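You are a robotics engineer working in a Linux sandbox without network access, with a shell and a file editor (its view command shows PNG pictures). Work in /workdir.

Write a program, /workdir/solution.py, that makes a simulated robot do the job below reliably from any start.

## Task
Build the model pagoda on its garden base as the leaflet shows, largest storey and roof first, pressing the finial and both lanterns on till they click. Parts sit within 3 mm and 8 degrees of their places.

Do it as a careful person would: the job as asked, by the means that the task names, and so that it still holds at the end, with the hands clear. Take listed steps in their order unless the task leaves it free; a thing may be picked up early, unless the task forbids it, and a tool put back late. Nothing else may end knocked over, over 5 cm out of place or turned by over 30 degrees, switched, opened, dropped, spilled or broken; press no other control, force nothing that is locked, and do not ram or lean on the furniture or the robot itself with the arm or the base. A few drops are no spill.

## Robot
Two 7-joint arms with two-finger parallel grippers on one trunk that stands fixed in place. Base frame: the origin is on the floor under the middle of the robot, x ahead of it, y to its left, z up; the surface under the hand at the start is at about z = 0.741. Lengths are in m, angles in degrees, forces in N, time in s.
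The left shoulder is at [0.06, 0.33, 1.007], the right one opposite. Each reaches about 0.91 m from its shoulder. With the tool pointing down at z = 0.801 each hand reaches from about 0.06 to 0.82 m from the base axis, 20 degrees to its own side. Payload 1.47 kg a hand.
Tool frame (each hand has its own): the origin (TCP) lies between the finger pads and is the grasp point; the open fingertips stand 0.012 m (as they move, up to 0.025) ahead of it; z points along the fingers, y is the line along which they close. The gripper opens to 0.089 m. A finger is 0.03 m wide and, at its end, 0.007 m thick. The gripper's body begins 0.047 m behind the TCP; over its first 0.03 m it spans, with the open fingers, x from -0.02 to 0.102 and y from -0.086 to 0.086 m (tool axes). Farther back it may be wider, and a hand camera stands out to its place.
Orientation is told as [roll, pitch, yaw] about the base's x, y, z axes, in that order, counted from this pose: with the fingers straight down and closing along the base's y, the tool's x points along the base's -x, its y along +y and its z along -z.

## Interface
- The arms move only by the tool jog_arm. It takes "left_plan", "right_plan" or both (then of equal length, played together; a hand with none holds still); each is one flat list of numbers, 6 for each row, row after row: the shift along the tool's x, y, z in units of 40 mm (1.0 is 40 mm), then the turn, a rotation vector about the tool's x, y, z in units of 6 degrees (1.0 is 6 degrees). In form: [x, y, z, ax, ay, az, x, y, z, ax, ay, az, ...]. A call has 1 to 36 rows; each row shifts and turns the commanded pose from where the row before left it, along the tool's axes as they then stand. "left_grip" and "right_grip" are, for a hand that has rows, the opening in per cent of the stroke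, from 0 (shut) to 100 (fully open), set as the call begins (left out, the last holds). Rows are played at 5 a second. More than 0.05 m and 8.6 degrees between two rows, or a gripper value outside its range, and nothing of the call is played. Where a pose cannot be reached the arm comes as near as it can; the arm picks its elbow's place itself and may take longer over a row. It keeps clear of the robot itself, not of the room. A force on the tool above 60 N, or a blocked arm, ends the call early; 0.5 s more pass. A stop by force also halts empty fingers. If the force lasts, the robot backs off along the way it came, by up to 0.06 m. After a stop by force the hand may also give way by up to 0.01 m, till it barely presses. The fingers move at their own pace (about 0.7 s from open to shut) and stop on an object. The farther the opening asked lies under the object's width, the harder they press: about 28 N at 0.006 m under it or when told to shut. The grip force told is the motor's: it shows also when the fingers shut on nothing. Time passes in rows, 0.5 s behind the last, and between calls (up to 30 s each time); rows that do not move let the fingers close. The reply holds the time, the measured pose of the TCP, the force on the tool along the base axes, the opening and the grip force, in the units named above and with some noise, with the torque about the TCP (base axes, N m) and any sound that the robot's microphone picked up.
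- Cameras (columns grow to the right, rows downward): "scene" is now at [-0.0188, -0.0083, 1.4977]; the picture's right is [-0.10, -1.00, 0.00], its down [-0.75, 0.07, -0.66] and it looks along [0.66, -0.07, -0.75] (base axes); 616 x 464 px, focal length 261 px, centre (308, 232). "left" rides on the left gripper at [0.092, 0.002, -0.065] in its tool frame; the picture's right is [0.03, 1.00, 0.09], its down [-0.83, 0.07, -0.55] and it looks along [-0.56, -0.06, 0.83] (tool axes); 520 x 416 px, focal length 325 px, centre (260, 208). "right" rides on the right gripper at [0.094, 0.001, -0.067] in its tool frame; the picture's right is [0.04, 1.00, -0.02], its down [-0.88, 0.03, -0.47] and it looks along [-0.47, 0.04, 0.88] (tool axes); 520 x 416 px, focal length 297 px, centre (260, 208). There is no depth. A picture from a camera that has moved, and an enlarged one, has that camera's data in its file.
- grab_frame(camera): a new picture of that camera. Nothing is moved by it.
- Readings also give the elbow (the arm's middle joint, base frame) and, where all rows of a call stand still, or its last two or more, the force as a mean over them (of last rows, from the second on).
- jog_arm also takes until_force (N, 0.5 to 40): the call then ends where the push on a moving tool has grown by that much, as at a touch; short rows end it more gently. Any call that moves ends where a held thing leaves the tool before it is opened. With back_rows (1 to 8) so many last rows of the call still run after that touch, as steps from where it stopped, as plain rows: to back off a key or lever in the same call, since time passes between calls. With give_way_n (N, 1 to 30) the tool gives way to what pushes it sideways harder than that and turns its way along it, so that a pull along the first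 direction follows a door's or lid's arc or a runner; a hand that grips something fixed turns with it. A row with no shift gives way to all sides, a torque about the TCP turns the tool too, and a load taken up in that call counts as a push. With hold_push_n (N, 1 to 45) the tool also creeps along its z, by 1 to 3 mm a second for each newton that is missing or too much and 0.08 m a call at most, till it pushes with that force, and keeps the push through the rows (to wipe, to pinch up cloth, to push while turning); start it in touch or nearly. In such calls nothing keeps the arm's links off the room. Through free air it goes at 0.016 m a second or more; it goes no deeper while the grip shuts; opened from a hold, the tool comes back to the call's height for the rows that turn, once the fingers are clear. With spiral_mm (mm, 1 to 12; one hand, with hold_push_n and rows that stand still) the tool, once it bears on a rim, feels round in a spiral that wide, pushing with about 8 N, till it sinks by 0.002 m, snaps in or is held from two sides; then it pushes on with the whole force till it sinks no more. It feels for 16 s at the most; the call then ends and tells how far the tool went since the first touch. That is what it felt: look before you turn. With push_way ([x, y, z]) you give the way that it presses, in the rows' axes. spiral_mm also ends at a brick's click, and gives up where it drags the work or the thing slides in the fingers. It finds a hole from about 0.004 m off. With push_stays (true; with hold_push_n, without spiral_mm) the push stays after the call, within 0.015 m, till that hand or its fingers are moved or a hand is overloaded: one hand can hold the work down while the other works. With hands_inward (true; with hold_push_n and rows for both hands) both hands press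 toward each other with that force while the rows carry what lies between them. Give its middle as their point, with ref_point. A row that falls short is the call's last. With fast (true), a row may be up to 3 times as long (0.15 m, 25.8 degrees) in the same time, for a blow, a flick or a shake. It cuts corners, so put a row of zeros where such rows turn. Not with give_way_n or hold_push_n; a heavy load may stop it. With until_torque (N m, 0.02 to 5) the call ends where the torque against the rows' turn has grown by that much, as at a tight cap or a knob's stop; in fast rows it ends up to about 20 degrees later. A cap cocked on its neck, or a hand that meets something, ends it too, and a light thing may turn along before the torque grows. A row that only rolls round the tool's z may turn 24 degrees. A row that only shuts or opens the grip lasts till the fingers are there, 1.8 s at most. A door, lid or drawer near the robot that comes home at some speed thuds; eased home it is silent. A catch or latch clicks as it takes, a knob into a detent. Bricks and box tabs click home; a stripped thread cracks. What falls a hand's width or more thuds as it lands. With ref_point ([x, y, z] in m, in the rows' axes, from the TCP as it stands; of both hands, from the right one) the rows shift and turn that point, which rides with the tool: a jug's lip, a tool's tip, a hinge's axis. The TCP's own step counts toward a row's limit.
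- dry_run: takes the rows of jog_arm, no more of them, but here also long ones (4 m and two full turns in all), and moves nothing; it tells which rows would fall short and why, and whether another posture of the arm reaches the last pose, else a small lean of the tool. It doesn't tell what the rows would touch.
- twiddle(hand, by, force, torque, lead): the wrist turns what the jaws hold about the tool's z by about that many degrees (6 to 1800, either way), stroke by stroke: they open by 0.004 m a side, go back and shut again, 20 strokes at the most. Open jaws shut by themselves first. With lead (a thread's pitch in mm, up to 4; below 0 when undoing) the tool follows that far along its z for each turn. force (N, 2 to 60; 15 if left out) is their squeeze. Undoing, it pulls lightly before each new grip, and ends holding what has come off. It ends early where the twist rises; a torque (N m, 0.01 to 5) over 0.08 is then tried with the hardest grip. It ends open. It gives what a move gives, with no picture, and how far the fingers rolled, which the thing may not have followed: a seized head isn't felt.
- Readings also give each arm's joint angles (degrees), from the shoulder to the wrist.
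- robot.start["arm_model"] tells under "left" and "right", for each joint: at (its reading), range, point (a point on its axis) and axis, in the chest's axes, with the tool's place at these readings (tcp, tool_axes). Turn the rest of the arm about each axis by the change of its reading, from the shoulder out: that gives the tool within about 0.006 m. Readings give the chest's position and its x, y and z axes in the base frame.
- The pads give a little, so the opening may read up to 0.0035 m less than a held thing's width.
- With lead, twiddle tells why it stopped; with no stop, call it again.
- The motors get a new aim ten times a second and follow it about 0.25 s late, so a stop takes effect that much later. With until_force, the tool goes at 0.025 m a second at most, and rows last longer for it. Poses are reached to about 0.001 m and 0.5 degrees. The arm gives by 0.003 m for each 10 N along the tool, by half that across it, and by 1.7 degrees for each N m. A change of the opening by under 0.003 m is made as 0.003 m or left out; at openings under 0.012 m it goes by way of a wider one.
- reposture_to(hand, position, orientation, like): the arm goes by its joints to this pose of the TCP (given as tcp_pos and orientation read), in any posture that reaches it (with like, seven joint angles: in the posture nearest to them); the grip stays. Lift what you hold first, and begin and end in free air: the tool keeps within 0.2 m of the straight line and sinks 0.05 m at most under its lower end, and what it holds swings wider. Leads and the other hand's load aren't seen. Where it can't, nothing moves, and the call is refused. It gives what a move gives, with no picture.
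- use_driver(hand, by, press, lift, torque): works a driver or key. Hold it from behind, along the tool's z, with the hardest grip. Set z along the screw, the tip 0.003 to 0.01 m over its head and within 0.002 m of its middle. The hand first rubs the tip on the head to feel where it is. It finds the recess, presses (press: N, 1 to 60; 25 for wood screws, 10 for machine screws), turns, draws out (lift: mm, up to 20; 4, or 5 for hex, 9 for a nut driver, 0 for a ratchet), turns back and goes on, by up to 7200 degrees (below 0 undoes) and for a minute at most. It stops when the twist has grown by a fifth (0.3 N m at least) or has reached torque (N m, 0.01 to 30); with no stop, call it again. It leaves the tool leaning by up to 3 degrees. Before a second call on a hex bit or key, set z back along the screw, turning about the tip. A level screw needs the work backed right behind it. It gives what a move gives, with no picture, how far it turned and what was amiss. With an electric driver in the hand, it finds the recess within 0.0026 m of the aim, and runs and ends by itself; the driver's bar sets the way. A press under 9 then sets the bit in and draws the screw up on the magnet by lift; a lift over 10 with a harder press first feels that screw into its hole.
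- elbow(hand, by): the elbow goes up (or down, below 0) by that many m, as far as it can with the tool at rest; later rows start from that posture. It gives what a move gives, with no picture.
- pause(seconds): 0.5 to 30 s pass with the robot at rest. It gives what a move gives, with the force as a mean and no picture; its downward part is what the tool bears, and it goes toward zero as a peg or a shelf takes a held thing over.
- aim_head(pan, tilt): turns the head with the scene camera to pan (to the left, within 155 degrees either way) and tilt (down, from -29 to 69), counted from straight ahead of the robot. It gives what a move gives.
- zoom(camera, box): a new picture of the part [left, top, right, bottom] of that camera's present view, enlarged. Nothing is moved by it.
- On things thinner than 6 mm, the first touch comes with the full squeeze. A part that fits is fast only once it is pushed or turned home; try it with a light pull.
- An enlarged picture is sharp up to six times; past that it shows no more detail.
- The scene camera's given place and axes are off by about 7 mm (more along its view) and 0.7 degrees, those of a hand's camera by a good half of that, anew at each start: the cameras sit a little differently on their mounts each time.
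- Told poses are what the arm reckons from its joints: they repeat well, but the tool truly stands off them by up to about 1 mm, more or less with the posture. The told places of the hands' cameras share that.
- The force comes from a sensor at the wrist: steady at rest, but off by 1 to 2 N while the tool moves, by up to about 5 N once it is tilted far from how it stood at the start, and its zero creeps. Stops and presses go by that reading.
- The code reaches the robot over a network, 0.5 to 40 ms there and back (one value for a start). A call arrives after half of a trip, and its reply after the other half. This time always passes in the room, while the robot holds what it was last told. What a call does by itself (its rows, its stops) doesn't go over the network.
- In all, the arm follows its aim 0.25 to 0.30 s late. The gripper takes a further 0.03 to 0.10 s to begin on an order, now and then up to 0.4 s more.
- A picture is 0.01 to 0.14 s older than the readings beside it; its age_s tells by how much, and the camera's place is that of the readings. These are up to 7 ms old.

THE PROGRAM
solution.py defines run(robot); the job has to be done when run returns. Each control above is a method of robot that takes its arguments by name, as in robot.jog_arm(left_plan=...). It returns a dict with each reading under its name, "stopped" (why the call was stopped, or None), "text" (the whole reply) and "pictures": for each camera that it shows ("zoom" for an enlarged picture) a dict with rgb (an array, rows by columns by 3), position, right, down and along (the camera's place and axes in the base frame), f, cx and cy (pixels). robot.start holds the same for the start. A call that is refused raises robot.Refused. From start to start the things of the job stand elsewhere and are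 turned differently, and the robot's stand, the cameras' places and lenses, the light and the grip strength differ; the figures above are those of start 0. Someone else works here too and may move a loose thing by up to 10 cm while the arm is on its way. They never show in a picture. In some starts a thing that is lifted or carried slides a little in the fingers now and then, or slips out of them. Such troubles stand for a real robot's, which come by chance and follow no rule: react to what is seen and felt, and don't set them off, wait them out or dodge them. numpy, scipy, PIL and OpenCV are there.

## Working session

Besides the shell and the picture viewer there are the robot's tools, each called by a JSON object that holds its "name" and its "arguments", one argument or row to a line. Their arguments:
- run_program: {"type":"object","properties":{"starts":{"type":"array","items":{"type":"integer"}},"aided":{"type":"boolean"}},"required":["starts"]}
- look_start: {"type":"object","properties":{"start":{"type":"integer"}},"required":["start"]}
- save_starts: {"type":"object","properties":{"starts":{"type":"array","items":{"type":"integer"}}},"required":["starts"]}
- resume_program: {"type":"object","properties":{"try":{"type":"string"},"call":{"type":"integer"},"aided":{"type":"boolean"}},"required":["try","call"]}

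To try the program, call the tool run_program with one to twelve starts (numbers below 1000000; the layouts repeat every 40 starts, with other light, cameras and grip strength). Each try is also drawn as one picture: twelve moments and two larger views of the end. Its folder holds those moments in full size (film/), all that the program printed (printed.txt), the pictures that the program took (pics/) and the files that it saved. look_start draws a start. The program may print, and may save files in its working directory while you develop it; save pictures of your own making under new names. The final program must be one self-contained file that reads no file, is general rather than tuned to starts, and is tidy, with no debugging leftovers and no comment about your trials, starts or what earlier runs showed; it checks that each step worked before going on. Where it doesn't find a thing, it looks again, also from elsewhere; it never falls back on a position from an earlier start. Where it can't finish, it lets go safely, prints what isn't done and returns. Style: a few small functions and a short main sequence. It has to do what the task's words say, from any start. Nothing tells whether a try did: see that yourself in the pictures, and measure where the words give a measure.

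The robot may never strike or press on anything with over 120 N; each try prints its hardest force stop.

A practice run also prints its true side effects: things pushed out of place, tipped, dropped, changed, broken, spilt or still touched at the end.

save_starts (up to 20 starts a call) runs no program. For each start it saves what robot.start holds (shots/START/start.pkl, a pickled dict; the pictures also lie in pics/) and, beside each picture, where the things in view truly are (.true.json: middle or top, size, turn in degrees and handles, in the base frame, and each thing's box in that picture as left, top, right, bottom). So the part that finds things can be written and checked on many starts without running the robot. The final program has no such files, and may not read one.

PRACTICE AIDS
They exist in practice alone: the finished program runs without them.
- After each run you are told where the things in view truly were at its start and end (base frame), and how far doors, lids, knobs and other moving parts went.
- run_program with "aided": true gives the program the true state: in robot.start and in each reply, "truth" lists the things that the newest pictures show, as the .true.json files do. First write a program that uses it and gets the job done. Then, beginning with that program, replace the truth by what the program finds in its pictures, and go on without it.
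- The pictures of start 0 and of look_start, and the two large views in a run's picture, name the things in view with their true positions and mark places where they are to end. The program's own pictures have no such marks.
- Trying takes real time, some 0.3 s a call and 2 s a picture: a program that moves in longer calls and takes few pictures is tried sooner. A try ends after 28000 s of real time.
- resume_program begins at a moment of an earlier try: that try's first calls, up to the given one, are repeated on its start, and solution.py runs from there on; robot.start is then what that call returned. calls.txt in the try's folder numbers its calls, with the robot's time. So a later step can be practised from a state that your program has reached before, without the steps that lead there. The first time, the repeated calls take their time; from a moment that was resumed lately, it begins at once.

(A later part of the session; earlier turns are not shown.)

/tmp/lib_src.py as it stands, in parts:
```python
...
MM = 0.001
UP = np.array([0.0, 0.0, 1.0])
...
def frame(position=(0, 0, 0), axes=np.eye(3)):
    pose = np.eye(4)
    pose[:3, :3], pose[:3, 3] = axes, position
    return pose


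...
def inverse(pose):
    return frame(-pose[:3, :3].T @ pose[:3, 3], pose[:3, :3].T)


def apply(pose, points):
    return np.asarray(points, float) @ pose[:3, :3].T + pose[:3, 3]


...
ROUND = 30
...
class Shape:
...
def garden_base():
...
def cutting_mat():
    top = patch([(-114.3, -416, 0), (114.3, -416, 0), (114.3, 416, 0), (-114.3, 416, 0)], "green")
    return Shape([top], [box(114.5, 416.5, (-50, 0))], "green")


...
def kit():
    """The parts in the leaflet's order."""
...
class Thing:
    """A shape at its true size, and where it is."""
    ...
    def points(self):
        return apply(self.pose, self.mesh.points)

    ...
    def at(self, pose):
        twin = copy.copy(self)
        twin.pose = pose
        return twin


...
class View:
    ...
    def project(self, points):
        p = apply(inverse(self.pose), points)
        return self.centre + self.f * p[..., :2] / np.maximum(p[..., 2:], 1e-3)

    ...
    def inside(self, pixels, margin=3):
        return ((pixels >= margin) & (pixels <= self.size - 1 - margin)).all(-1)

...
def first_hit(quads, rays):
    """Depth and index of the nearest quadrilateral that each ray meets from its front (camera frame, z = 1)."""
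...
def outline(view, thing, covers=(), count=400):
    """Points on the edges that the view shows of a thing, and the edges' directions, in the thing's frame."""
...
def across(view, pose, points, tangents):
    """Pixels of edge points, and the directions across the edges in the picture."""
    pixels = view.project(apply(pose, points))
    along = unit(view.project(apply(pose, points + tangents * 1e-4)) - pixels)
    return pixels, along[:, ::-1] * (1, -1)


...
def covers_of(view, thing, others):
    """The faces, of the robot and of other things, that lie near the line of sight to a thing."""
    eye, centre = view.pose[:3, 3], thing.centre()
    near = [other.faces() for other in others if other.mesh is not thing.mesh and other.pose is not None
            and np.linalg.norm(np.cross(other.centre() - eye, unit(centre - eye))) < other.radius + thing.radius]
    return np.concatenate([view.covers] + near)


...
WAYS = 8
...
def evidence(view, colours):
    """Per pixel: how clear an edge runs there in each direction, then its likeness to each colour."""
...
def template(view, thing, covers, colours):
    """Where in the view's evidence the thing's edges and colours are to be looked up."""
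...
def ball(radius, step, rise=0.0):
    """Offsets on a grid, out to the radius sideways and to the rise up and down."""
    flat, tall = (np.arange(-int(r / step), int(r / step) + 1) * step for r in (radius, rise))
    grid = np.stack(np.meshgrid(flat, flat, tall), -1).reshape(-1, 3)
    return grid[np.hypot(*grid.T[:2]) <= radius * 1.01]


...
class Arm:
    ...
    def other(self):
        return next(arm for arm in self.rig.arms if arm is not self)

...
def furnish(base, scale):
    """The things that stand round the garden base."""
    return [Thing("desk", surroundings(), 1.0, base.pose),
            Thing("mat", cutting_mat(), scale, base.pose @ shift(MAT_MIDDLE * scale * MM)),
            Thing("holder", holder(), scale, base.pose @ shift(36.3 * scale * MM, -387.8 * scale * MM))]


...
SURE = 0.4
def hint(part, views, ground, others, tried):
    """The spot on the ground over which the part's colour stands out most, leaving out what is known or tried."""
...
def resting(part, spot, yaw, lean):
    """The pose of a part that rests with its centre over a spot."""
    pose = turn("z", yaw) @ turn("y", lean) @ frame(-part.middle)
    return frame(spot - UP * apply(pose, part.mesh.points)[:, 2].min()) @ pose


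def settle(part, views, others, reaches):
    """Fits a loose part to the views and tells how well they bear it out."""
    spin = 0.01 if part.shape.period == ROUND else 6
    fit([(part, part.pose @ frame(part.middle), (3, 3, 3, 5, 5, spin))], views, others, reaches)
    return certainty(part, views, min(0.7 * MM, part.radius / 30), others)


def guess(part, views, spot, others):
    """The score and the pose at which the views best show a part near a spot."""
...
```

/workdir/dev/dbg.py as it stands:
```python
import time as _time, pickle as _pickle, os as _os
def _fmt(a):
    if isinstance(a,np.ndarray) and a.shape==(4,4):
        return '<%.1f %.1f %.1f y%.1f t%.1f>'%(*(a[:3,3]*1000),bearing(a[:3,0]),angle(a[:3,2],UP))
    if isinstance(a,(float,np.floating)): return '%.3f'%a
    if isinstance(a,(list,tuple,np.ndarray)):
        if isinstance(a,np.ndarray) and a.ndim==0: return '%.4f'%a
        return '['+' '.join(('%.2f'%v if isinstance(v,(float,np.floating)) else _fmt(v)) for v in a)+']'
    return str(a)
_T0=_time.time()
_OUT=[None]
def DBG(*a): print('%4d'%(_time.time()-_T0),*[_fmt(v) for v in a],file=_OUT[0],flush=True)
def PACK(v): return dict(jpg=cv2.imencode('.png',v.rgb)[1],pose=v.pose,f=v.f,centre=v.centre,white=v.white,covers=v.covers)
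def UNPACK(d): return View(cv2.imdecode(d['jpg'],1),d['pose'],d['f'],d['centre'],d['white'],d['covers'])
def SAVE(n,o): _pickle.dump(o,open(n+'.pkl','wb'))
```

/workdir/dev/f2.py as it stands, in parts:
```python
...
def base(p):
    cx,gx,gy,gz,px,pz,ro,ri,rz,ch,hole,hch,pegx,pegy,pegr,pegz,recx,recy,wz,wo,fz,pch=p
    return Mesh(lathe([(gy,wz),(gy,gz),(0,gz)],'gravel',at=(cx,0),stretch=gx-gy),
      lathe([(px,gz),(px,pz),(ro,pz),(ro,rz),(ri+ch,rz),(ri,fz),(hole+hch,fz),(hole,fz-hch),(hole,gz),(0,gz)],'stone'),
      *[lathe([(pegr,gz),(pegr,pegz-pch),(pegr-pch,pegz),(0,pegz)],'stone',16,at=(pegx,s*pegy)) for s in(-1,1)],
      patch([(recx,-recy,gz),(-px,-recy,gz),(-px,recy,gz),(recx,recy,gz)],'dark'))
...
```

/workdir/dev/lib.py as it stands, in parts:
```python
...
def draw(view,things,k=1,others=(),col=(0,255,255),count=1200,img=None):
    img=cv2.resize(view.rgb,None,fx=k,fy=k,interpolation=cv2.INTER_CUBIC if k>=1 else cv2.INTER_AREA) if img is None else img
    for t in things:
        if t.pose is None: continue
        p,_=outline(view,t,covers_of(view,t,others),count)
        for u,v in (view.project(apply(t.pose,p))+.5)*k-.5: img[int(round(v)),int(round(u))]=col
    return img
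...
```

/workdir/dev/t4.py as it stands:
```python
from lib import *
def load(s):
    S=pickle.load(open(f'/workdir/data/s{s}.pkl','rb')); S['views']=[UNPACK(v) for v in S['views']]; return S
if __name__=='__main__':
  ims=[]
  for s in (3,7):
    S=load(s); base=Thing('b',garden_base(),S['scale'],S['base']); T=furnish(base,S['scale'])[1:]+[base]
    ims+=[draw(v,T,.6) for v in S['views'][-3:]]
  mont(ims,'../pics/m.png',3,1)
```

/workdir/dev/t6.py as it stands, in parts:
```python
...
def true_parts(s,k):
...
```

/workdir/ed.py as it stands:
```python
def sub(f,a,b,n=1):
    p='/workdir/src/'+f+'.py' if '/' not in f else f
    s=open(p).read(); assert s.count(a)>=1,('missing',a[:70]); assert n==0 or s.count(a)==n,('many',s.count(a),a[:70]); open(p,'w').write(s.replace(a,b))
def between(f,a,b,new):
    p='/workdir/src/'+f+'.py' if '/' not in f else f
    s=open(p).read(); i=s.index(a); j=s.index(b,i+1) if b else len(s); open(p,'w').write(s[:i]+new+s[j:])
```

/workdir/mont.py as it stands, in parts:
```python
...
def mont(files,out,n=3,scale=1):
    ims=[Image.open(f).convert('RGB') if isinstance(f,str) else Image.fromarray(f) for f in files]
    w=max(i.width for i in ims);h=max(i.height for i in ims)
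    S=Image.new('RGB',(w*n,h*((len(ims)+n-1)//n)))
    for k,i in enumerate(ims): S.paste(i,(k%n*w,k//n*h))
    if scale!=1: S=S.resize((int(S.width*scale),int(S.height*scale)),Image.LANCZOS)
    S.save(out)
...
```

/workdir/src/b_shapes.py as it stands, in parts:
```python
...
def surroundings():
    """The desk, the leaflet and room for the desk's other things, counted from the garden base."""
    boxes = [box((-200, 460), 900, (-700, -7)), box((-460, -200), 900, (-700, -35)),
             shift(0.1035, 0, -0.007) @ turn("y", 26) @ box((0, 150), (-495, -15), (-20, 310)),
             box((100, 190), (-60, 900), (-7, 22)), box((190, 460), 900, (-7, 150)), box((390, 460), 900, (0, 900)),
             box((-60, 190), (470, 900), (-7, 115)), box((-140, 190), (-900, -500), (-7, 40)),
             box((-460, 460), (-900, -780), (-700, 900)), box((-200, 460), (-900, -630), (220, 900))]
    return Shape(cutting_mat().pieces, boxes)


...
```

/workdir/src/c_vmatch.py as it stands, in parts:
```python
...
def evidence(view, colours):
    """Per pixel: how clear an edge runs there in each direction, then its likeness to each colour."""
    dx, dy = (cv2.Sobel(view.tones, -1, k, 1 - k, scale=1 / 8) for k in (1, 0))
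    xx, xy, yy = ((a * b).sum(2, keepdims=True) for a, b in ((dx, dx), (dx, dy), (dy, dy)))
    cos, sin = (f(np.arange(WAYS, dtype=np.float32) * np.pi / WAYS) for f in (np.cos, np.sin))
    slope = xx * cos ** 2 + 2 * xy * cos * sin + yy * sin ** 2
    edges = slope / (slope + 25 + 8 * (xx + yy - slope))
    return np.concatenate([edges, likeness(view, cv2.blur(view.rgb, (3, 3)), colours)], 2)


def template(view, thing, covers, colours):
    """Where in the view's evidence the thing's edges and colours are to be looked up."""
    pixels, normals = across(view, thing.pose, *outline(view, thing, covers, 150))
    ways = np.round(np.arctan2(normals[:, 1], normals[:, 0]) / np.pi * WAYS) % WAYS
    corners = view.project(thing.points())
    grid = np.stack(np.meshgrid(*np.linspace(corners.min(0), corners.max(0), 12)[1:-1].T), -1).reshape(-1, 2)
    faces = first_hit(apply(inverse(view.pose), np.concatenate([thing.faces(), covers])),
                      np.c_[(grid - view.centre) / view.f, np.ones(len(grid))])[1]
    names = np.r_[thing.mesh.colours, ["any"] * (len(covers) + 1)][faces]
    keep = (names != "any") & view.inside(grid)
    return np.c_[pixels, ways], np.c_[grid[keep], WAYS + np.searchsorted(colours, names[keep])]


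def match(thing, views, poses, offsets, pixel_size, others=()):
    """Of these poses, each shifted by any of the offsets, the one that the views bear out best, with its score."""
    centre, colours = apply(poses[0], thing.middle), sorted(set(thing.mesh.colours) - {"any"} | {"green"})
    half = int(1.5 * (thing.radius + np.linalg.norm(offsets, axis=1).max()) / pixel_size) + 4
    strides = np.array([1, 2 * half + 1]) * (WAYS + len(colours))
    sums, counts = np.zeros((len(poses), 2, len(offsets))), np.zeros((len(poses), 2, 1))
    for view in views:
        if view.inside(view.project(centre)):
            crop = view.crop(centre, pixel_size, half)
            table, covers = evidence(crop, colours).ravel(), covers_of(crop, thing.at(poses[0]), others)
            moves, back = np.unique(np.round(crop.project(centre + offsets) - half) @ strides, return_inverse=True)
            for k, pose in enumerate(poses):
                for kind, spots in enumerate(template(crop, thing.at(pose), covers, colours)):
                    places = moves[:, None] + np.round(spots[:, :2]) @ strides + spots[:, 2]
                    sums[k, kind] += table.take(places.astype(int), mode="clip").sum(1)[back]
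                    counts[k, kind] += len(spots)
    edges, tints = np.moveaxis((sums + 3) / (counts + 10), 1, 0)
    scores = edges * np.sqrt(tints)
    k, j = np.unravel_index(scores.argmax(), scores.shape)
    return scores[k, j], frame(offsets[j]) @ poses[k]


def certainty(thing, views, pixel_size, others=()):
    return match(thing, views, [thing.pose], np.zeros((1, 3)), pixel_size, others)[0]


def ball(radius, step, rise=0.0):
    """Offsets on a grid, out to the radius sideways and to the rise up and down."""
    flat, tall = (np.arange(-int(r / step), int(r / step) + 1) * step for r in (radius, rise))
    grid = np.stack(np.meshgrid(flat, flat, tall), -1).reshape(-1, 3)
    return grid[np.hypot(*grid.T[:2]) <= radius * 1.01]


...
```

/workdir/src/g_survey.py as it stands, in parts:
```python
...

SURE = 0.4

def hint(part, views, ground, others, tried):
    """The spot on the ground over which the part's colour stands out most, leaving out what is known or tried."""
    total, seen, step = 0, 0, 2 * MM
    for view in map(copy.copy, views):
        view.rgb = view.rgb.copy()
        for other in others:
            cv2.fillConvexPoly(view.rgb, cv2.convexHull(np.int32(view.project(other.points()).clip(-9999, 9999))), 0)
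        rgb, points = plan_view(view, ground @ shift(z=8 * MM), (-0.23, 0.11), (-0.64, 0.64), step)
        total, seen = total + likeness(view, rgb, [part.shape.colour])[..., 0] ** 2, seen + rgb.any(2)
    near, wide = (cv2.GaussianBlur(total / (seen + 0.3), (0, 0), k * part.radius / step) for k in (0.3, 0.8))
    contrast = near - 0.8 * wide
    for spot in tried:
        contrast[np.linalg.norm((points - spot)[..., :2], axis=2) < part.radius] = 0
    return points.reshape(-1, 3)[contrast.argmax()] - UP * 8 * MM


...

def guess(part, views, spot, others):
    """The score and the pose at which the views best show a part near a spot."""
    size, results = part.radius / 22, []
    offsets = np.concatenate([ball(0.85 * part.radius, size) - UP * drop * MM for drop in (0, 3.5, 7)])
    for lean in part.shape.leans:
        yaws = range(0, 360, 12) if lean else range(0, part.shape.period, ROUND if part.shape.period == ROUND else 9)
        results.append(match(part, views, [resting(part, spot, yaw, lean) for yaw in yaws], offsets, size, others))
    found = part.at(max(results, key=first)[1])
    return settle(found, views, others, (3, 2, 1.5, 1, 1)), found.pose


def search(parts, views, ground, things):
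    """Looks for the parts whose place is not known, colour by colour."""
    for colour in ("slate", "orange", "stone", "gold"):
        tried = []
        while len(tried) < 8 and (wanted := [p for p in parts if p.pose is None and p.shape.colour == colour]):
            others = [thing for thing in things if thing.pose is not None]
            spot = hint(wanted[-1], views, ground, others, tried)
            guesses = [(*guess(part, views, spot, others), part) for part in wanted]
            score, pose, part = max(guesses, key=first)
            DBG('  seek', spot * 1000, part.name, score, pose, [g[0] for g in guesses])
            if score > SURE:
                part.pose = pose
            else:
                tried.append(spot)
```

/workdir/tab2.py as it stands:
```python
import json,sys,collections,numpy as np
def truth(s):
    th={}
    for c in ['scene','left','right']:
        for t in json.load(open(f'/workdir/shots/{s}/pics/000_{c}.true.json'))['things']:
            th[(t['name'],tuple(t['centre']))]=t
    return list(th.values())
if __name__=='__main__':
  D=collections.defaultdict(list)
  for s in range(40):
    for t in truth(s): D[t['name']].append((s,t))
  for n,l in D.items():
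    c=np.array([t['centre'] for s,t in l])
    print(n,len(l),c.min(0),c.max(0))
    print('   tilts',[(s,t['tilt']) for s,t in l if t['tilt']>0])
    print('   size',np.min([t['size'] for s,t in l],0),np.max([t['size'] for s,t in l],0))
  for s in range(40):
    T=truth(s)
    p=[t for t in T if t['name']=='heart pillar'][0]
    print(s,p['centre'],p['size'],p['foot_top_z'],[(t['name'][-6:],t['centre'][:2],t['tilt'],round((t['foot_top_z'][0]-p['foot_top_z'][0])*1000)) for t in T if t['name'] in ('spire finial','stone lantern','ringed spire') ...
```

View /workdir/pics/m.png

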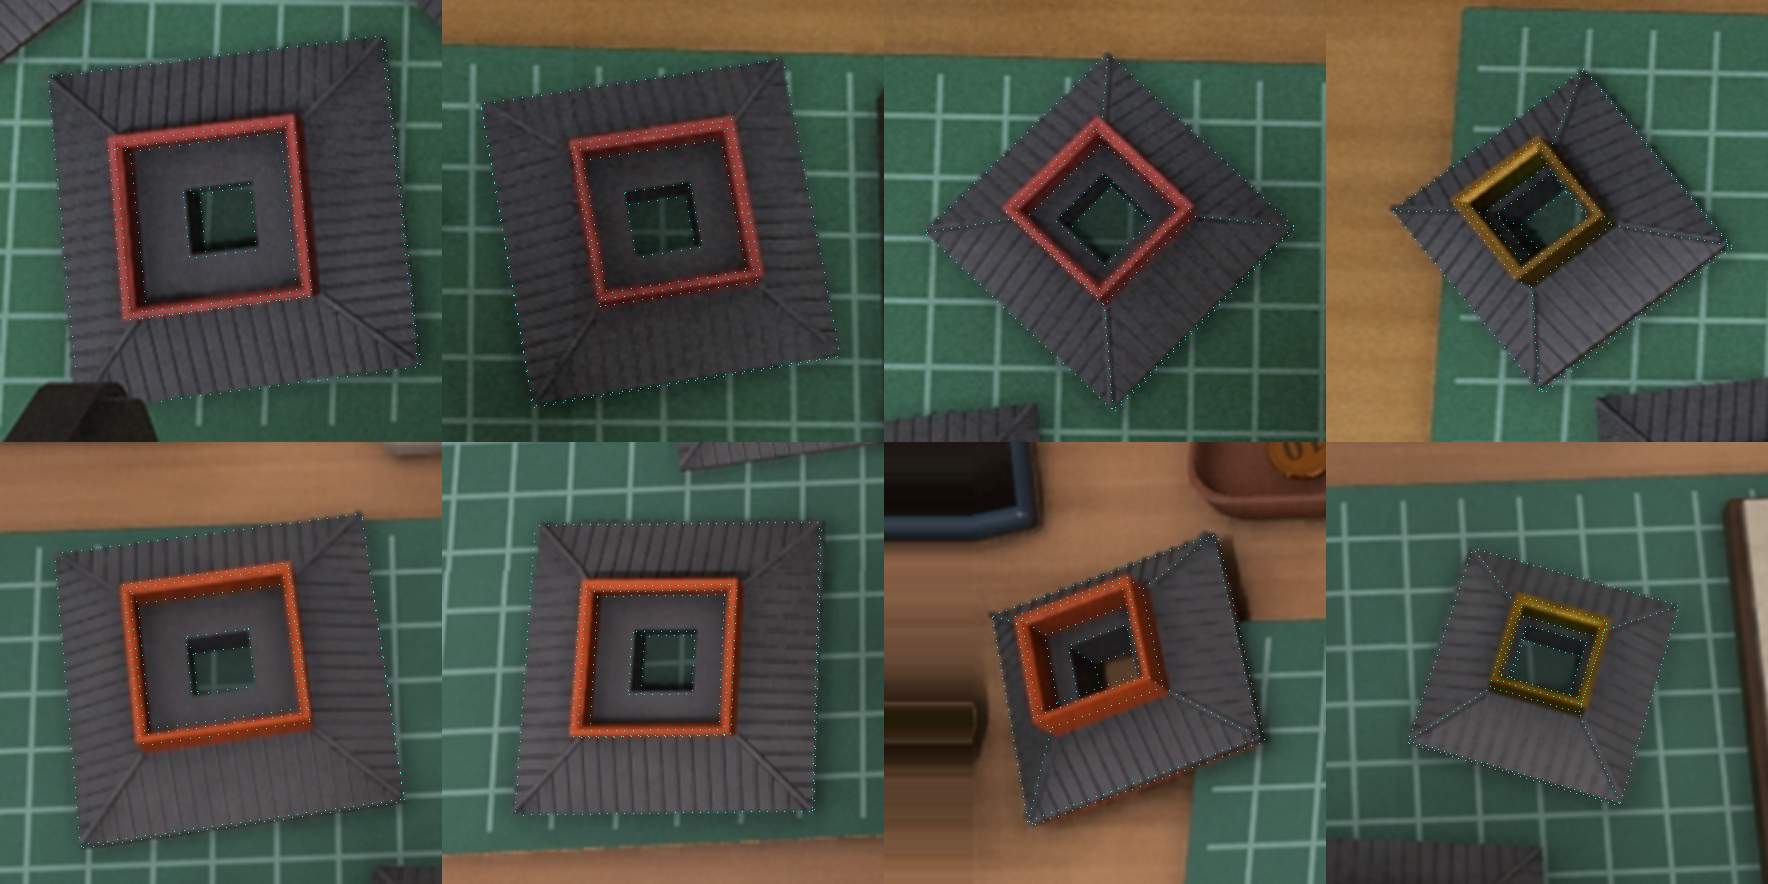

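```bash
cd /workdir && cat > /tmp/e.py <<'EOF'
import sys; sys.path.insert(0,'/workdir')
from ed import *
between('c_vmatch','def template(','def ball(','''def template(view, thing, covers, colours):
    """Where in the view's evidence to look up the thing's edges, its colours, and its colour just outside it."""
    pixels, normals = across(view, thing.pose, *outline(view, thing, covers, 150))
    ways = np.round(np.arctan2(normals[:, 1], normals[:, 0]) / np.pi * WAYS) % WAYS
    corners = view.project(thing.points())
    grid = np.stack(np.meshgrid(*np.linspace(corners.min(0) - 4, corners.max(0) + 4, 12).T), -1).reshape(-1, 2)
    grid = grid[view.inside(grid)]
    faces = first_hit(apply(inverse(view.pose), np.concatenate([thing.faces(), covers])),
                      np.c_[(grid - view.centre) / view.f, np.ones(len(grid))])[1]
    names = np.r_[thing.mesh.colours, ["any"] * len(covers) + [thing.shape.colour]][faces]
    spots = np.c_[grid, WAYS + np.searchsorted(colours, names)]
    return np.c_[pixels, ways], spots[(names != "any") & (faces >= 0)], spots[faces < 0]


def match(thing, views, poses, offsets, pixel_size, others=()):
    """Of these poses, each shifted by any of the offsets, the one that the views bear out best, with its score."""
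    centre, colours = apply(poses[0], thing.middle), sorted(set(thing.mesh.colours) - {"any"})
    half = int(1.5 * (thing.radius + np.linalg.norm(offsets, axis=1).max()) / pixel_size) + 8
    strides = np.array([1, 2 * half + 1]) * (WAYS + len(colours))
    sums, counts = np.zeros((len(poses), 3, len(offsets))), np.zeros((len(poses), 3, 1))
    for view in views:
        if view.inside(view.project(centre)):
            crop = view.crop(centre, pixel_size, half)
            table, covers = evidence(crop, colours).ravel(), covers_of(crop, thing.at(poses[0]), others)
            moves, back = np.unique(np.round(crop.project(centre + offsets) - half) @ strides, return_inverse=True)
            for k, pose in enumerate(poses):
                for kind, spots in enumerate(template(crop, thing.at(pose), covers, colours)):
                    spots = spots[view.inside((spots[:, :2] - crop.centre) * view.f / crop.f + view.centre)]
                    places = moves[:, None] + np.round(spots[:, :2]) @ strides + spots[:, 2]
                    sums[k, kind] += table.take(places.astype(int), mode="clip").sum(1)[back]
                    counts[k, kind] += len(spots)
    edges, tints, spill = np.moveaxis((sums + 3) / (counts + 10), 1, 0)
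    scores = edges * np.sqrt(tints * (1 - 0.9 * spill))
    k, j = np.unravel_index(scores.argmax(), scores.shape)
    MARK(edges[k, j], tints[k, j], spill[k, j])
    return scores[k, j], frame(offsets[j]) @ poses[k]


def certainty(thing, views, pixel_size, others=()):
    return match(thing, views, [thing.pose], np.zeros((1, 3)), pixel_size, others)[0]


''')
sub('c_vmatch','slope + 25 + 8','slope + 14 + 10')
between('g_survey','def guess(',None,'''def guess(part, views, spot, others):
    """The score and the pose at which the views best show a part near a spot."""
    size, shape, rough = part.radius / 22, part.shape, []
    offsets = np.concatenate([ball(0.85 * part.radius, size) - UP * drop * MM for drop in (0, 3.5, 7)])
    for lean in shape.leans:
        yaws = np.arange(0, 360 if lean else 1 if shape.period == ROUND else shape.period, 10)
        rough += [match(part, views, [resting(part, spot, yaw, lean) for yaw in yaws[k:k + 9]], offsets, size, others)
                  for k in range(0, len(yaws), 9)]
    rivals = [part.at(pose) for score, pose in rough if score > 0.8 * max(rough, key=first)[0]]
    return max(((settle(rival, views, others, (3, 2, 1.5, 1, 1)), rival.pose) for rival in rivals), key=first)


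def allot(finds):
    """Gives each part its likeliest pose, without putting two in one place; tells the scores."""
    scores = {}
    for score, pose, part in sorted(finds, key=first, reverse=True):
        if part not in scores:
            part.pose = None
            if score > FAINT and all(np.linalg.norm(apply(pose, part.middle) - other.centre())
                                     > 0.3 * (part.radius + other.radius) for other in scores):
                part.pose, scores[part] = pose, score
    return list(scores.values())


def search(parts, views, ground, things):
    """Looks for these parts, colour by colour."""
    for colour in ("slate", "orange", "stone", "gold"):
        wanted, finds, tried = [part for part in parts if part.shape.colour == colour], [], []
        while sum(score > SURE for score in allot(finds)) < len(wanted) > len(tried) - 7:
            tried.append(hint(wanted[-1], views, ground, things, tried))
            others = [thing for thing in things if thing not in wanted]
            finds += [(*guess(part, views, tried[-1], others), part) for part in wanted]
            DBG('  seek', tried[-1] * 1000, *[(f[2].name, f[1]) for f in [max(finds[-len(wanted):], key=first)]], [f[0] for f in finds[-len(wanted):]])
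''')
sub('g_survey','SURE = 0.4','FAINT, SURE = 0.27, 0.42      # scores of a match')
sub('g_survey','''        for other in others:
            cv2''','''        for other in (thing for thing in others if thing.pose is not None and thing.shape.colour != "green"):
            cv2''')
sub('g_survey','< part.radius] = 0','< 0.8 * part.radius] = 0')
sub('b_shapes','return Shape(cutting_mat().pieces, boxes)','return Shape(cutting_mat().pieces, boxes, "green")')
open('/workdir/dev/dbg.py','a').write('_MARK=[None]\ndef MARK(*a): _MARK[0]=a\n')
EOF
python3 /tmp/e.py; cd dev; cat > t7.py <<'EOF'
from t6 import *
import lib
for s in map(int,sys.argv[1:]):
    S=load(s); V=S['views'][-4:]; T=true_parts(s,S['scale']); base=Thing('b',garden_base(),S['scale'],S['base']); F=[base]+furnish(base,S['scale'])[1:]
    P=[Thing(n,sh,S['scale']) for n,sh in kit().items()]
    lib._OUT[0]=open(f'/tmp/seek{s}.txt','w'); t=time.time(); search(P,V,base.pose,F+P)
    print(s,int(time.time()-t),[p.name for p in P if p.pose is None and p.name!='pillar'], ' '.join('%s:%.0f'%(n[:3]+n[-1],d) for n,t in sorted(T.items()) for d in [1000*min([np.linalg.norm(p.centre()-t.centre()) for p in P if p.pose is not None and p.name[-7:]==n[-7:]]+[9])] if d>3 and n!='pillar'))
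    print('    ',' '.join('%s %2.0f'%(p.name[:2]+p.name[-1],100*certainty(p,V,min(.7*MM,p.radius/30),F)) for p in P if p.pose is not None))
    pickle.dump({p.name:p.pose for p in P},open(f'../data/p{s}.pkl','wb'))
    mont([draw(v,P,1,P+F) for v in V],f'../pics/sv{s}.png',2,.9)
EOF
cat > all7.sh <<'EOF'
export OMP_NUM_THREADS=1 OPENBLAS_NUM_THREADS=1; python3 t7.py 3 2 9 10 18 > /tmp/a.txt & python3 t7.py 7 23 29 31 36 38 > /tmp/b.txt; wait; cat /tmp/a.txt /tmp/b.txt
EOF
bash all7.sh
```

```text
3 57 [] finl:259
     len 37 rin 34 str 38 st1 55 ro1 39 st2 45 ro2 38 st3 49 ro3 46 st4 48 ro4 40 st5 41 ro5 37 spk 46 rie 31 fil 34
2 55 ['right lantern'] finl:5 roo3:4
     len 41 str 43 st1 59 ro1 48 st2 61 ro2 48 st3 51 ro3 51 st4 44 ro4 45 st5 42 ro5 50 spk 50 rie 30 fil 31
9 57 [] roo3:3
     len 46 rin 36 str 55 st1 51 ro1 53 st2 54 ro2 45 st3 54 ro3 47 st4 40 ro4 46 st5 47 ro5 46 spk 50 rie 30 fil 27
10 49 ['storey 2', 'storey 4', 'storey 5'] sto2:9000 sto4:9000 sto5:9000
     len 45 rin 37 str 53 st1 51 ro1 52 ro2 47 st3 47 ro3 46 ro4 41 ro5 48 spk 43 rie 29 fil 38
18 56 ['right lantern'] 
     len 44 str 49 st1 49 ro1 56 st2 38 ro2 44 st3 48 ro3 54 st4 41 ro4 46 st5 50 ro5 52 spk 51 rie 29 fil 34
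7 45 ['right lantern'] finl:345 roo4:7 roo5:4
     len 46 str 50 st1 50 ro1 49 st2 56 ro2 51 st3 44 ro3 48 st4 47 ro4 39 st5 44 ro5 35 spk 56 rie 37 fil 33
23 57 [] star:3 sto2:4
     len 40 rin 30 str 44 st1 51 ro1 38 st2 42 ro2 55 st3 43 ro3 44 st4 40 ro4 45 st5 40 ro5 48 spk 47 rie 30 fil 36
29 41 ['right lantern'] lefn:100 rine:242 roo2:4
     len 33 str 47 st1 53 ro1 53 st2 55 ro2 54 st3 50 ro3 50 st4 44 ro4 40 st5 42 ro5 45 spk 51 rie 35 fil 34
31 40 ['right lantern'] rign:115
     len 45 str 43 st1 53 ro1 45 st2 48 ro2 54 st3 53 ro3 49 st4 51 ro4 48 st5 43 ro5 46 spk 50 rie 32 fil 37
36 37 [] roo3:5 roo4:4 roo5:4 star:3
     len 43 rin 41 str 48 st1 55 ro1 55 st2 47 ro2 47 st3 51 ro3 47 st4 54 ro4 44 st5 42 ro5 49 spk 47 rie 32 fil 42
38 39 ['ringed spire'] rine:9000
     len 43 rin 37 str 51 st1 55 ro1 51 st2 53 ro2 49 st3 54 ro3 44 st4 56 ro4 43 st5 45 ro5 47 spk 47 fil 42
```

```bash
cd /workdir/dev && cat > t8.py <<'EOF'
from t6 import *
ims=[]
for s in (10,2,18,29,38,31):
    S=load(s); V=S['views'][-4:]; Q=pickle.load(open(f'../data/p{s}.pkl','rb')); P=[Thing(n,sh,S['scale'],Q[n]) for n,sh in kit().items()]
    ims.append(draw(V[2],P,1,P,count=200)[80:680])
mont(ims,'../pics/m.png',2,.95)
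EOF
python3 t8.py; grep -v roof /tmp/seek10.txt | head -14
```

```text
 187   seek [563.31 -223.95 756.64] [storey 1 <575.8 -214.8 757.6 y19.7 t0.2>] [0.51 0.31 0.25 0.20 0.18]
 188   seek [505.74 -524.60 756.66] [storey 2 <501.9 -537.7 779.4 y76.3 t90.7>] [0.16 0.18 0.13 0.13 0.11]
 190   seek [502.00 -482.72 756.67] [storey 1 <491.5 -452.1 756.4 y2.6 t5.6>] [0.13 0.11 0.11 0.10 0.10]
 191   seek [479.94 -481.63 756.68] [storey 5 <501.1 -461.6 765.5 y-179.5 t90.3>] [0.10 0.10 0.09 0.10 0.11]
 192   seek [488.26 -537.34 756.68] [storey 1 <502.0 -531.1 781.6 y-141.7 t89.8>] [0.15 0.09 0.07 0.07 0.06]
 194   seek [583.71 -137.03 756.63] [storey 3 <596.3 -140.5 757.0 y49.8 t0.1>] [0.19 0.31 0.47 0.33 0.26]
 197   seek [473.13 -317.78 756.69] [storey 4 <490.6 -314.5 749.7 y2.3 t9.4>] [0.10 0.07 0.13 0.13 0.12]
 200   seek [495.95 -240.76 756.68] [storey 5 <492.2 -225.2 768.9 y178.7 t90.6>] [0.15 0.15 0.14 0.09 0.18]
 201   seek [464.79 460.55 756.72] [storey 1 <456.1 441.5 782.9 y178.7 t89.6>] [0.21 0.16 0.16 0.17 0.16]
 203   seek [494.92 -505.03 756.67] [storey 1 <506.2 -520.0 781.5 y-149.6 t89.6>] [0.11 0.09 0.10 0.07 0.11]
 204   seek [508.66 -546.50 756.66] [storey 3 <501.6 -545.0 776.1 y-121.1 t89.3>] [0.17 0.18 0.19 0.07 0.07]
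 206   seek [494.86 -310.87 756.68] [storey 2 <525.8 -320.3 773.4 y-110.6 t92.0>] [0.14 0.15 0.11 0.14 0.13]
 207   seek [672.86 -403.55 756.56] [stair <670.2 -402.1 756.4 y-82.4 t0.8>] [0.24 0.24 0.53]
 208   seek [742.98 -260.52 756.52] [left lantern <737.5 -264.1 757.2 y-0.0 t1.0>] [0.45 0.45 0.17]
```

View /workdir/pics/m.png

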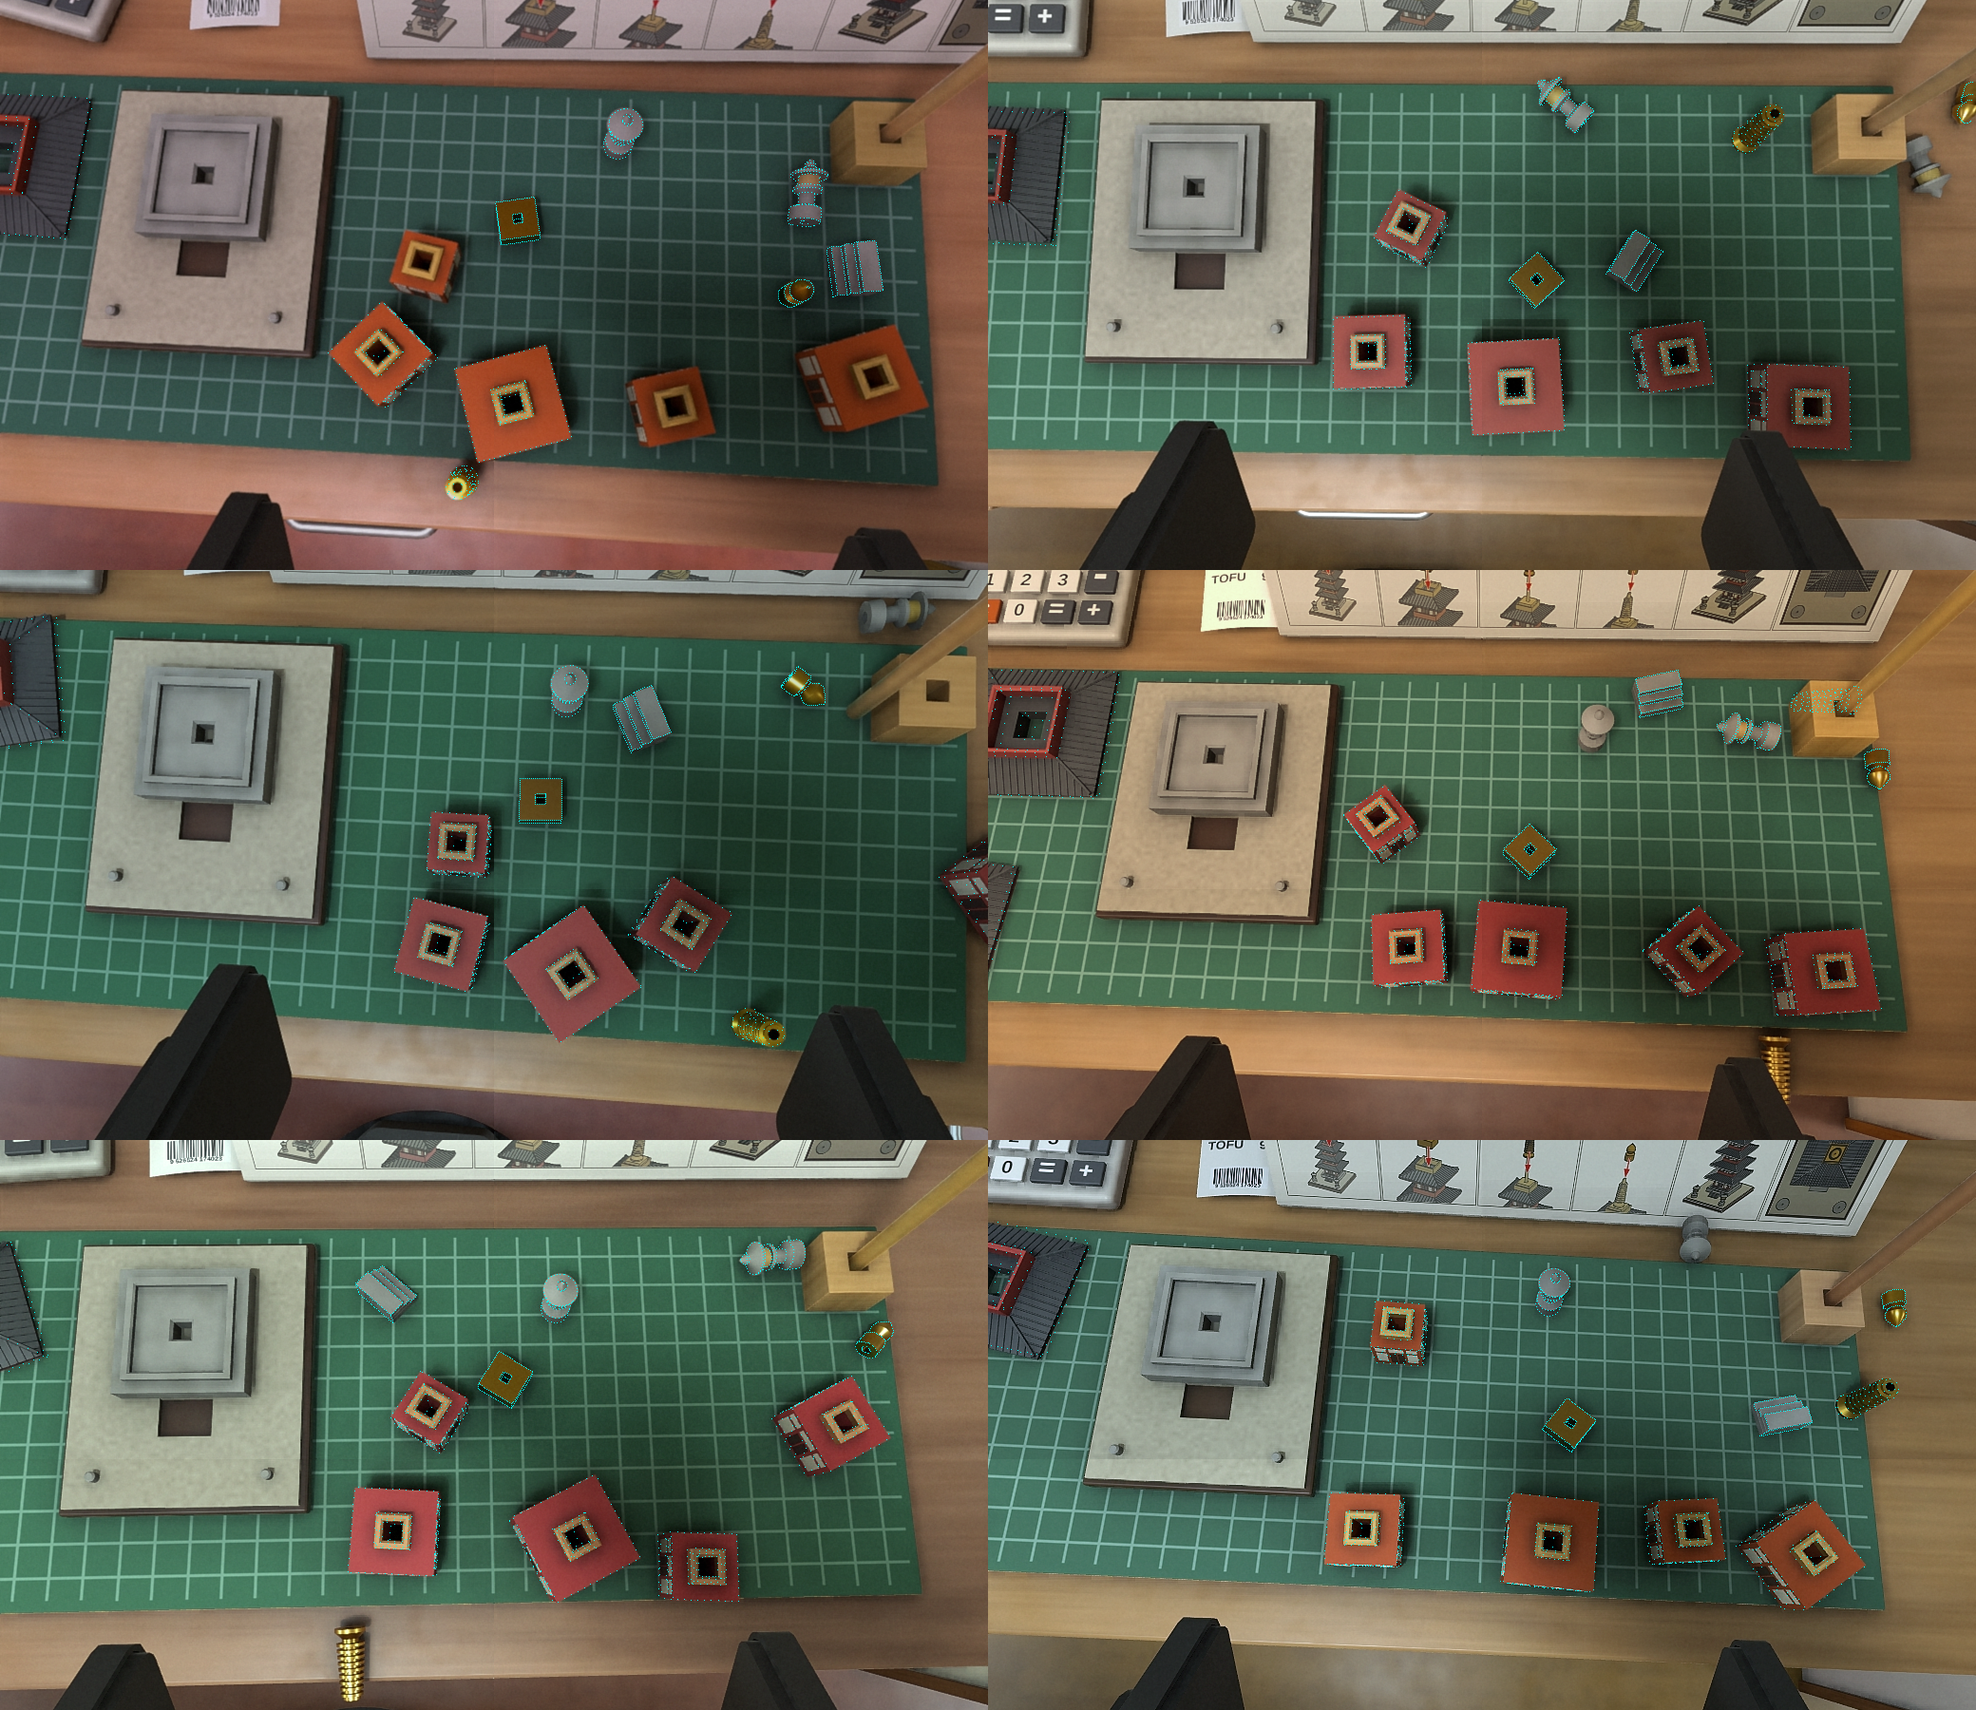

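```bash
cd /workdir/dev && for s in 38 29 2 18; do echo $s; grep -v 'roof\|storey' /tmp/seek$s.txt | sed 's/ *[0-9]*   seek //; s/ 7[0-9.]*\] / /' | cut -c1-100; done
```

```text
38
[638.69 -104.21 [stair <640.1 -104.5 746.9 y140.8 t1.1>] [0.21 0.21 0.51]
[639.16 -204.39 [left lantern <637.5 -205.3 747.0 y-0.0 t0.3>] [0.43 0.43 0.20]
[676.28 -344.29 [left lantern <677.9 -350.5 754.9 y100.5 t84.4>] [0.37 0.37 0.20]
[738.81 -412.39 [stair <752.6 -401.1 741.4 y3.5 t26.8>] [0.19 0.19 0.42]
[735.32 -358.50 [stair <748.5 -358.8 743.6 y3.6 t27.4>] [0.18 0.18 0.36]
[737.77 -396.42 [stair <748.4 -400.4 747.8 y3.5 t27.6>] [0.17 0.17 0.42]
[734.29 -342.54 [stair <740.1 -359.1 742.7 y3.4 t13.2>] [0.15 0.15 0.31]
[731.83 -304.61 [stair <743.9 -313.3 744.8 y3.4 t17.1>] [0.16 0.16 0.31]
[732.86 -320.58 [stair <745.1 -313.3 743.2 y3.4 t17.8>] [0.15 0.15 0.32]
[727.44 -236.76 [stair <730.3 -234.6 745.2 y3.5 t14.0>] [0.13 0.13 0.31]
[625.49 -395.67 [finial <619.8 -391.1 753.5 y140.0 t91.5>] [0.17 0.16 0.42]
[585.34 -177.81 [spire block <589.8 -177.1 747.0 y61.0 t0.3>] [0.49 0.15 0.24]
[439.94 -99.04 [finial <449.6 -98.8 744.7 y171.7 t87.3>] [0.18 0.18 0.20]
[704.55 -378.53 [finial <691.9 -390.8 747.6 y-97.6 t96.5>] [0.14 0.17 0.24]
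[722.64 -379.36 [finial <728.0 -383.0 746.4 y-90.0 t92.2>] [0.14 0.13 0.16]
[742.04 -462.28 [finial <746.5 -461.1 753.2 y-136.0 t88.3>] [0.07 0.09 0.11]
[696.76 -413.11 [finial <693.3 -395.2 750.8 y-83.1 t84.8>] [0.08 0.16 0.16]
[734.74 -380.59 [spire block <746.5 -384.9 747.0 y1.4 t2.2>] [0.15 0.12 0.14]
[428.10 -101.81 [spire block <430.9 -98.6 744.7 y5.8 t9.0>] [0.21 0.17 0.19]
[725.04 -447.35 [finial <727.9 -440.8 753.6 y87.2 t90.1>] [0.07 0.10 0.11]
29
[524.77 696.58 [stair <531.5 703.6 738.5 y-52.3 t1.9>] [0.20 0.20 0.23]
[696.21 -196.25 [stair <693.2 -197.6 738.6 y15.2 t0.4>] [0.19 0.19 0.47]
[720.80 286.32 [stair <723.1 279.8 742.3 y2.7 t14.3>] [0.18 0.18 0.31]
[734.63 192.57 [stair <730.7 199.5 733.6 y-10.6 t2.4>] [0.16 0.16 0.32]
[412.40 714.39 [stair <411.2 728.5 739.0 y1.3 t10.6>] [0.12 0.12 0.19]
[533.04 682.74 [stair <526.9 698.5 739.2 y-39.1 t7.2>] [0.20 0.20 0.24]
[738.92 -27.39 [stair <746.9 -35.2 740.7 y1.0 t24.3>] [0.15 0.15 0.28]
[739.86 -75.38 [stair <739.7 -61.6 738.2 y0.4 t12.0>] [0.12 0.12 0.26]
[665.54 -264.86 [left lantern <664.2 -271.3 746.4 y80.6 t84.1>] [0.33 0.33 0.19]
[738.61 -11.39 [stair <737.9 -1.3 739.8 y1.0 t15.6>] [0.16 0.16 0.26]
[580.75 -122.49 [spire block <579.7 -115.3 739.0 y48.0 t2.3>] [0.51 0.18 0.29]
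[652.94 -337.12 [finial <655.5 -336.3 745.8 y-0.1 t91.3>] [0.18 0.16 0.34]
[409.95 -493.89 [finial <414.9 -502.3 745.1 y86.0 t90.0>] [0.22 0.14 0.30]
[465.50 -264.76 [spire block <468.3 -263.8 730.9 y-2.0 t4.0>] [0.21 0.17 0.21]
[453.50 -264.99 [finial <474.5 -266.4 738.3 y-0.4 t91.5>] [0.21 0.19 0.24]
[712.39 -307.96 [ringed spire <693.4 -326.4 745.4 y-97.7 t95.0>] [0.18 0.35 0.32]
[728.38 -307.64 [finial <728.5 -311.5 745.1 y98.9 t89.7>] [0.17 0.14 0.17]
[441.54 -267.23 [ringed spire <474.3 -264.5 738.4 y-3.1 t90.4>] [0.18 0.23 0.21]
[410.19 -505.88 [finial <401.1 -511.4 746.0 y157.1 t90.2>] [0.20 0.18 0.31]
[711.05 -341.99 [finial <716.1 -338.8 741.7 y-136.8 t89.3>] [0.13 0.15 0.16]
2
[838.87 -311.22 [stair <852.8 -310.3 742.2 y6.5 t27.1>] [0.19 0.19 0.35]
[834.84 -273.43 [stair <844.5 -272.7 740.0 y1.2 t1.7>] [0.16 0.16 0.30]
[765.94 -117.86 [left lantern <760.5 -127.0 756.2 y59.2 t85.4>] [0.41 0.41 0.24]
[676.29 -163.64 [stair <676.1 -167.4 747.9 y63.4 t1.4>] [0.18 0.18 0.43]
[782.20 219.77 [stair <776.3 222.5 742.5 y4.1 t2.3>] [0.19 0.19 0.35]
[832.29 -249.57 [stair <829.5 -265.4 749.2 y-167.4 t6.6>] [0.14 0.14 0.26]
[830.59 -233.66 [stair <838.3 -216.2 749.2 y6.9 t18.2>] [0.15 0.15 0.30]
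[828.89 -217.75 [stair <840.7 -205.6 742.9 y7.1 t17.2>] [0.14 0.14 0.30]
[817.22 -108.37 [stair <818.2 -92.0 748.5 y6.4 t18.9>] [0.13 0.13 0.31]
[826.77 -197.86 [stair <838.3 -207.4 747.7 y6.3 t18.0>] [0.15 0.15 0.30]
[761.91 -230.93 [ringed spire <763.6 -230.5 748.1 y0.0 t1.0>] [0.20 0.30 0.23]
[658.84 -113.20 [spire block <657.7 -107.8 749.2 y49.4 t1.2>] [0.50 0.16 0.28]
[804.61 -367.17 [finial <811.7 -370.4 753.1 y-10.5 t92.8>] [0.16 0.22 0.31]
[428.16 578.22 [finial <437.5 591.7 753.3 y-176.3 t81.9>] [0.17 0.09 0.18]
[421.13 587.53 [finial <437.0 595.8 753.3 y-172.4 t81.7>] [0.17 0.12 0.21]
[531.17 649.55 [spire block <529.7 642.5 748.6 y13.8 t5.2>] [0.17 0.15 0.17]
[428.91 344.98 [ringed spire <426.3 343.1 759.1 y-179.2 t96.0>] [0.07 0.09 0.08]
[453.42 341.56 [finial <460.2 338.9 749.6 y-176.3 t81.2>] [0.15 0.09 0.16]
[424.88 382.77 [ringed spire <459.3 387.3 757.2 y-4.6 t90.5>] [0.06 0.09 0.05]
[480.82 141.34 [spire block <472.7 151.1 742.2 y7.0 t4.7>] [0.13 0.09 0.12]
18
[691.60 -150.30 [stair <689.3 -151.0 744.0 y-62.1 t1.1>] [0.26 0.26 0.49]
[756.82 69.40 [stair <766.1 57.5 738.1 y5.3 t3.0>] [0.15 0.15 0.27]
[766.09 -50.24 [stair <771.0 -42.8 737.9 y3.7 t24.7>] [0.12 0.12 0.36]
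[759.60 33.51 [stair <769.7 45.9 739.8 y3.1 t20.8>] [0.15 0.15 0.29]
[761.30 11.57 [stair <765.4 24.0 736.3 y3.7 t15.8>] [0.11 0.11 0.27]
[764.85 -34.29 [stair <770.3 -26.0 736.7 y4.5 t23.2>] [0.15 0.15 0.34]
[763.62 -18.34 [stair <772.7 -20.9 744.2 y4.5 t25.1>] [0.14 0.14 0.29]
[758.36 49.46 [stair <766.3 60.6 743.8 y5.8 t20.5>] [0.14 0.14 0.25]
[702.00 -103.35 [left lantern <696.9 -106.9 745.1 y-0.0 t0.5>] [0.44 0.44 0.23]
[787.10 -321.43 [stair <782.3 -308.0 743.0 y179.8 t4.3>] [0.18 0.18 0.26]
[525.36 -231.38 [ringed spire <524.9 -230.9 745.2 y0.0 t0.3>] [0.18 0.29 0.24]
[641.72 -102.01 [spire block <635.1 -99.4 744.7 y7.1 t0.7>] [0.51 0.21 0.27]
[714.97 -244.77 [finial <724.1 -231.4 751.1 y60.0 t91.9>] [0.14 0.15 0.34]
[769.14 -296.74 [finial <775.8 -301.3 743.3 y-89.7 t92.4>] [0.15 0.14 0.20]
[756.39 -261.62 [finial <758.3 -265.9 746.2 y98.1 t88.6>] [0.17 0.12 0.17]
[768.36 -260.70 [finial <770.2 -280.2 746.0 y94.7 t89.7>] [0.15 0.13 0.16]
[713.29 268.63 [spire block <712.7 267.1 744.7 y6.2 t4.9>] [0.15 0.14 0.12]
[715.14 -272.84 [finial <720.4 -274.6 748.1 y-134.7 t88.8>] [0.14 0.18 0.23]
[678.26 643.04 [finial <677.0 649.8 748.9 y-179.1 t90.1>] [0.11 0.13 0.15]
[714.22 256.67 [spire block <716.2 267.3 735.4 y2.7 t10.5>] [0.17 0.14 0.13]
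```

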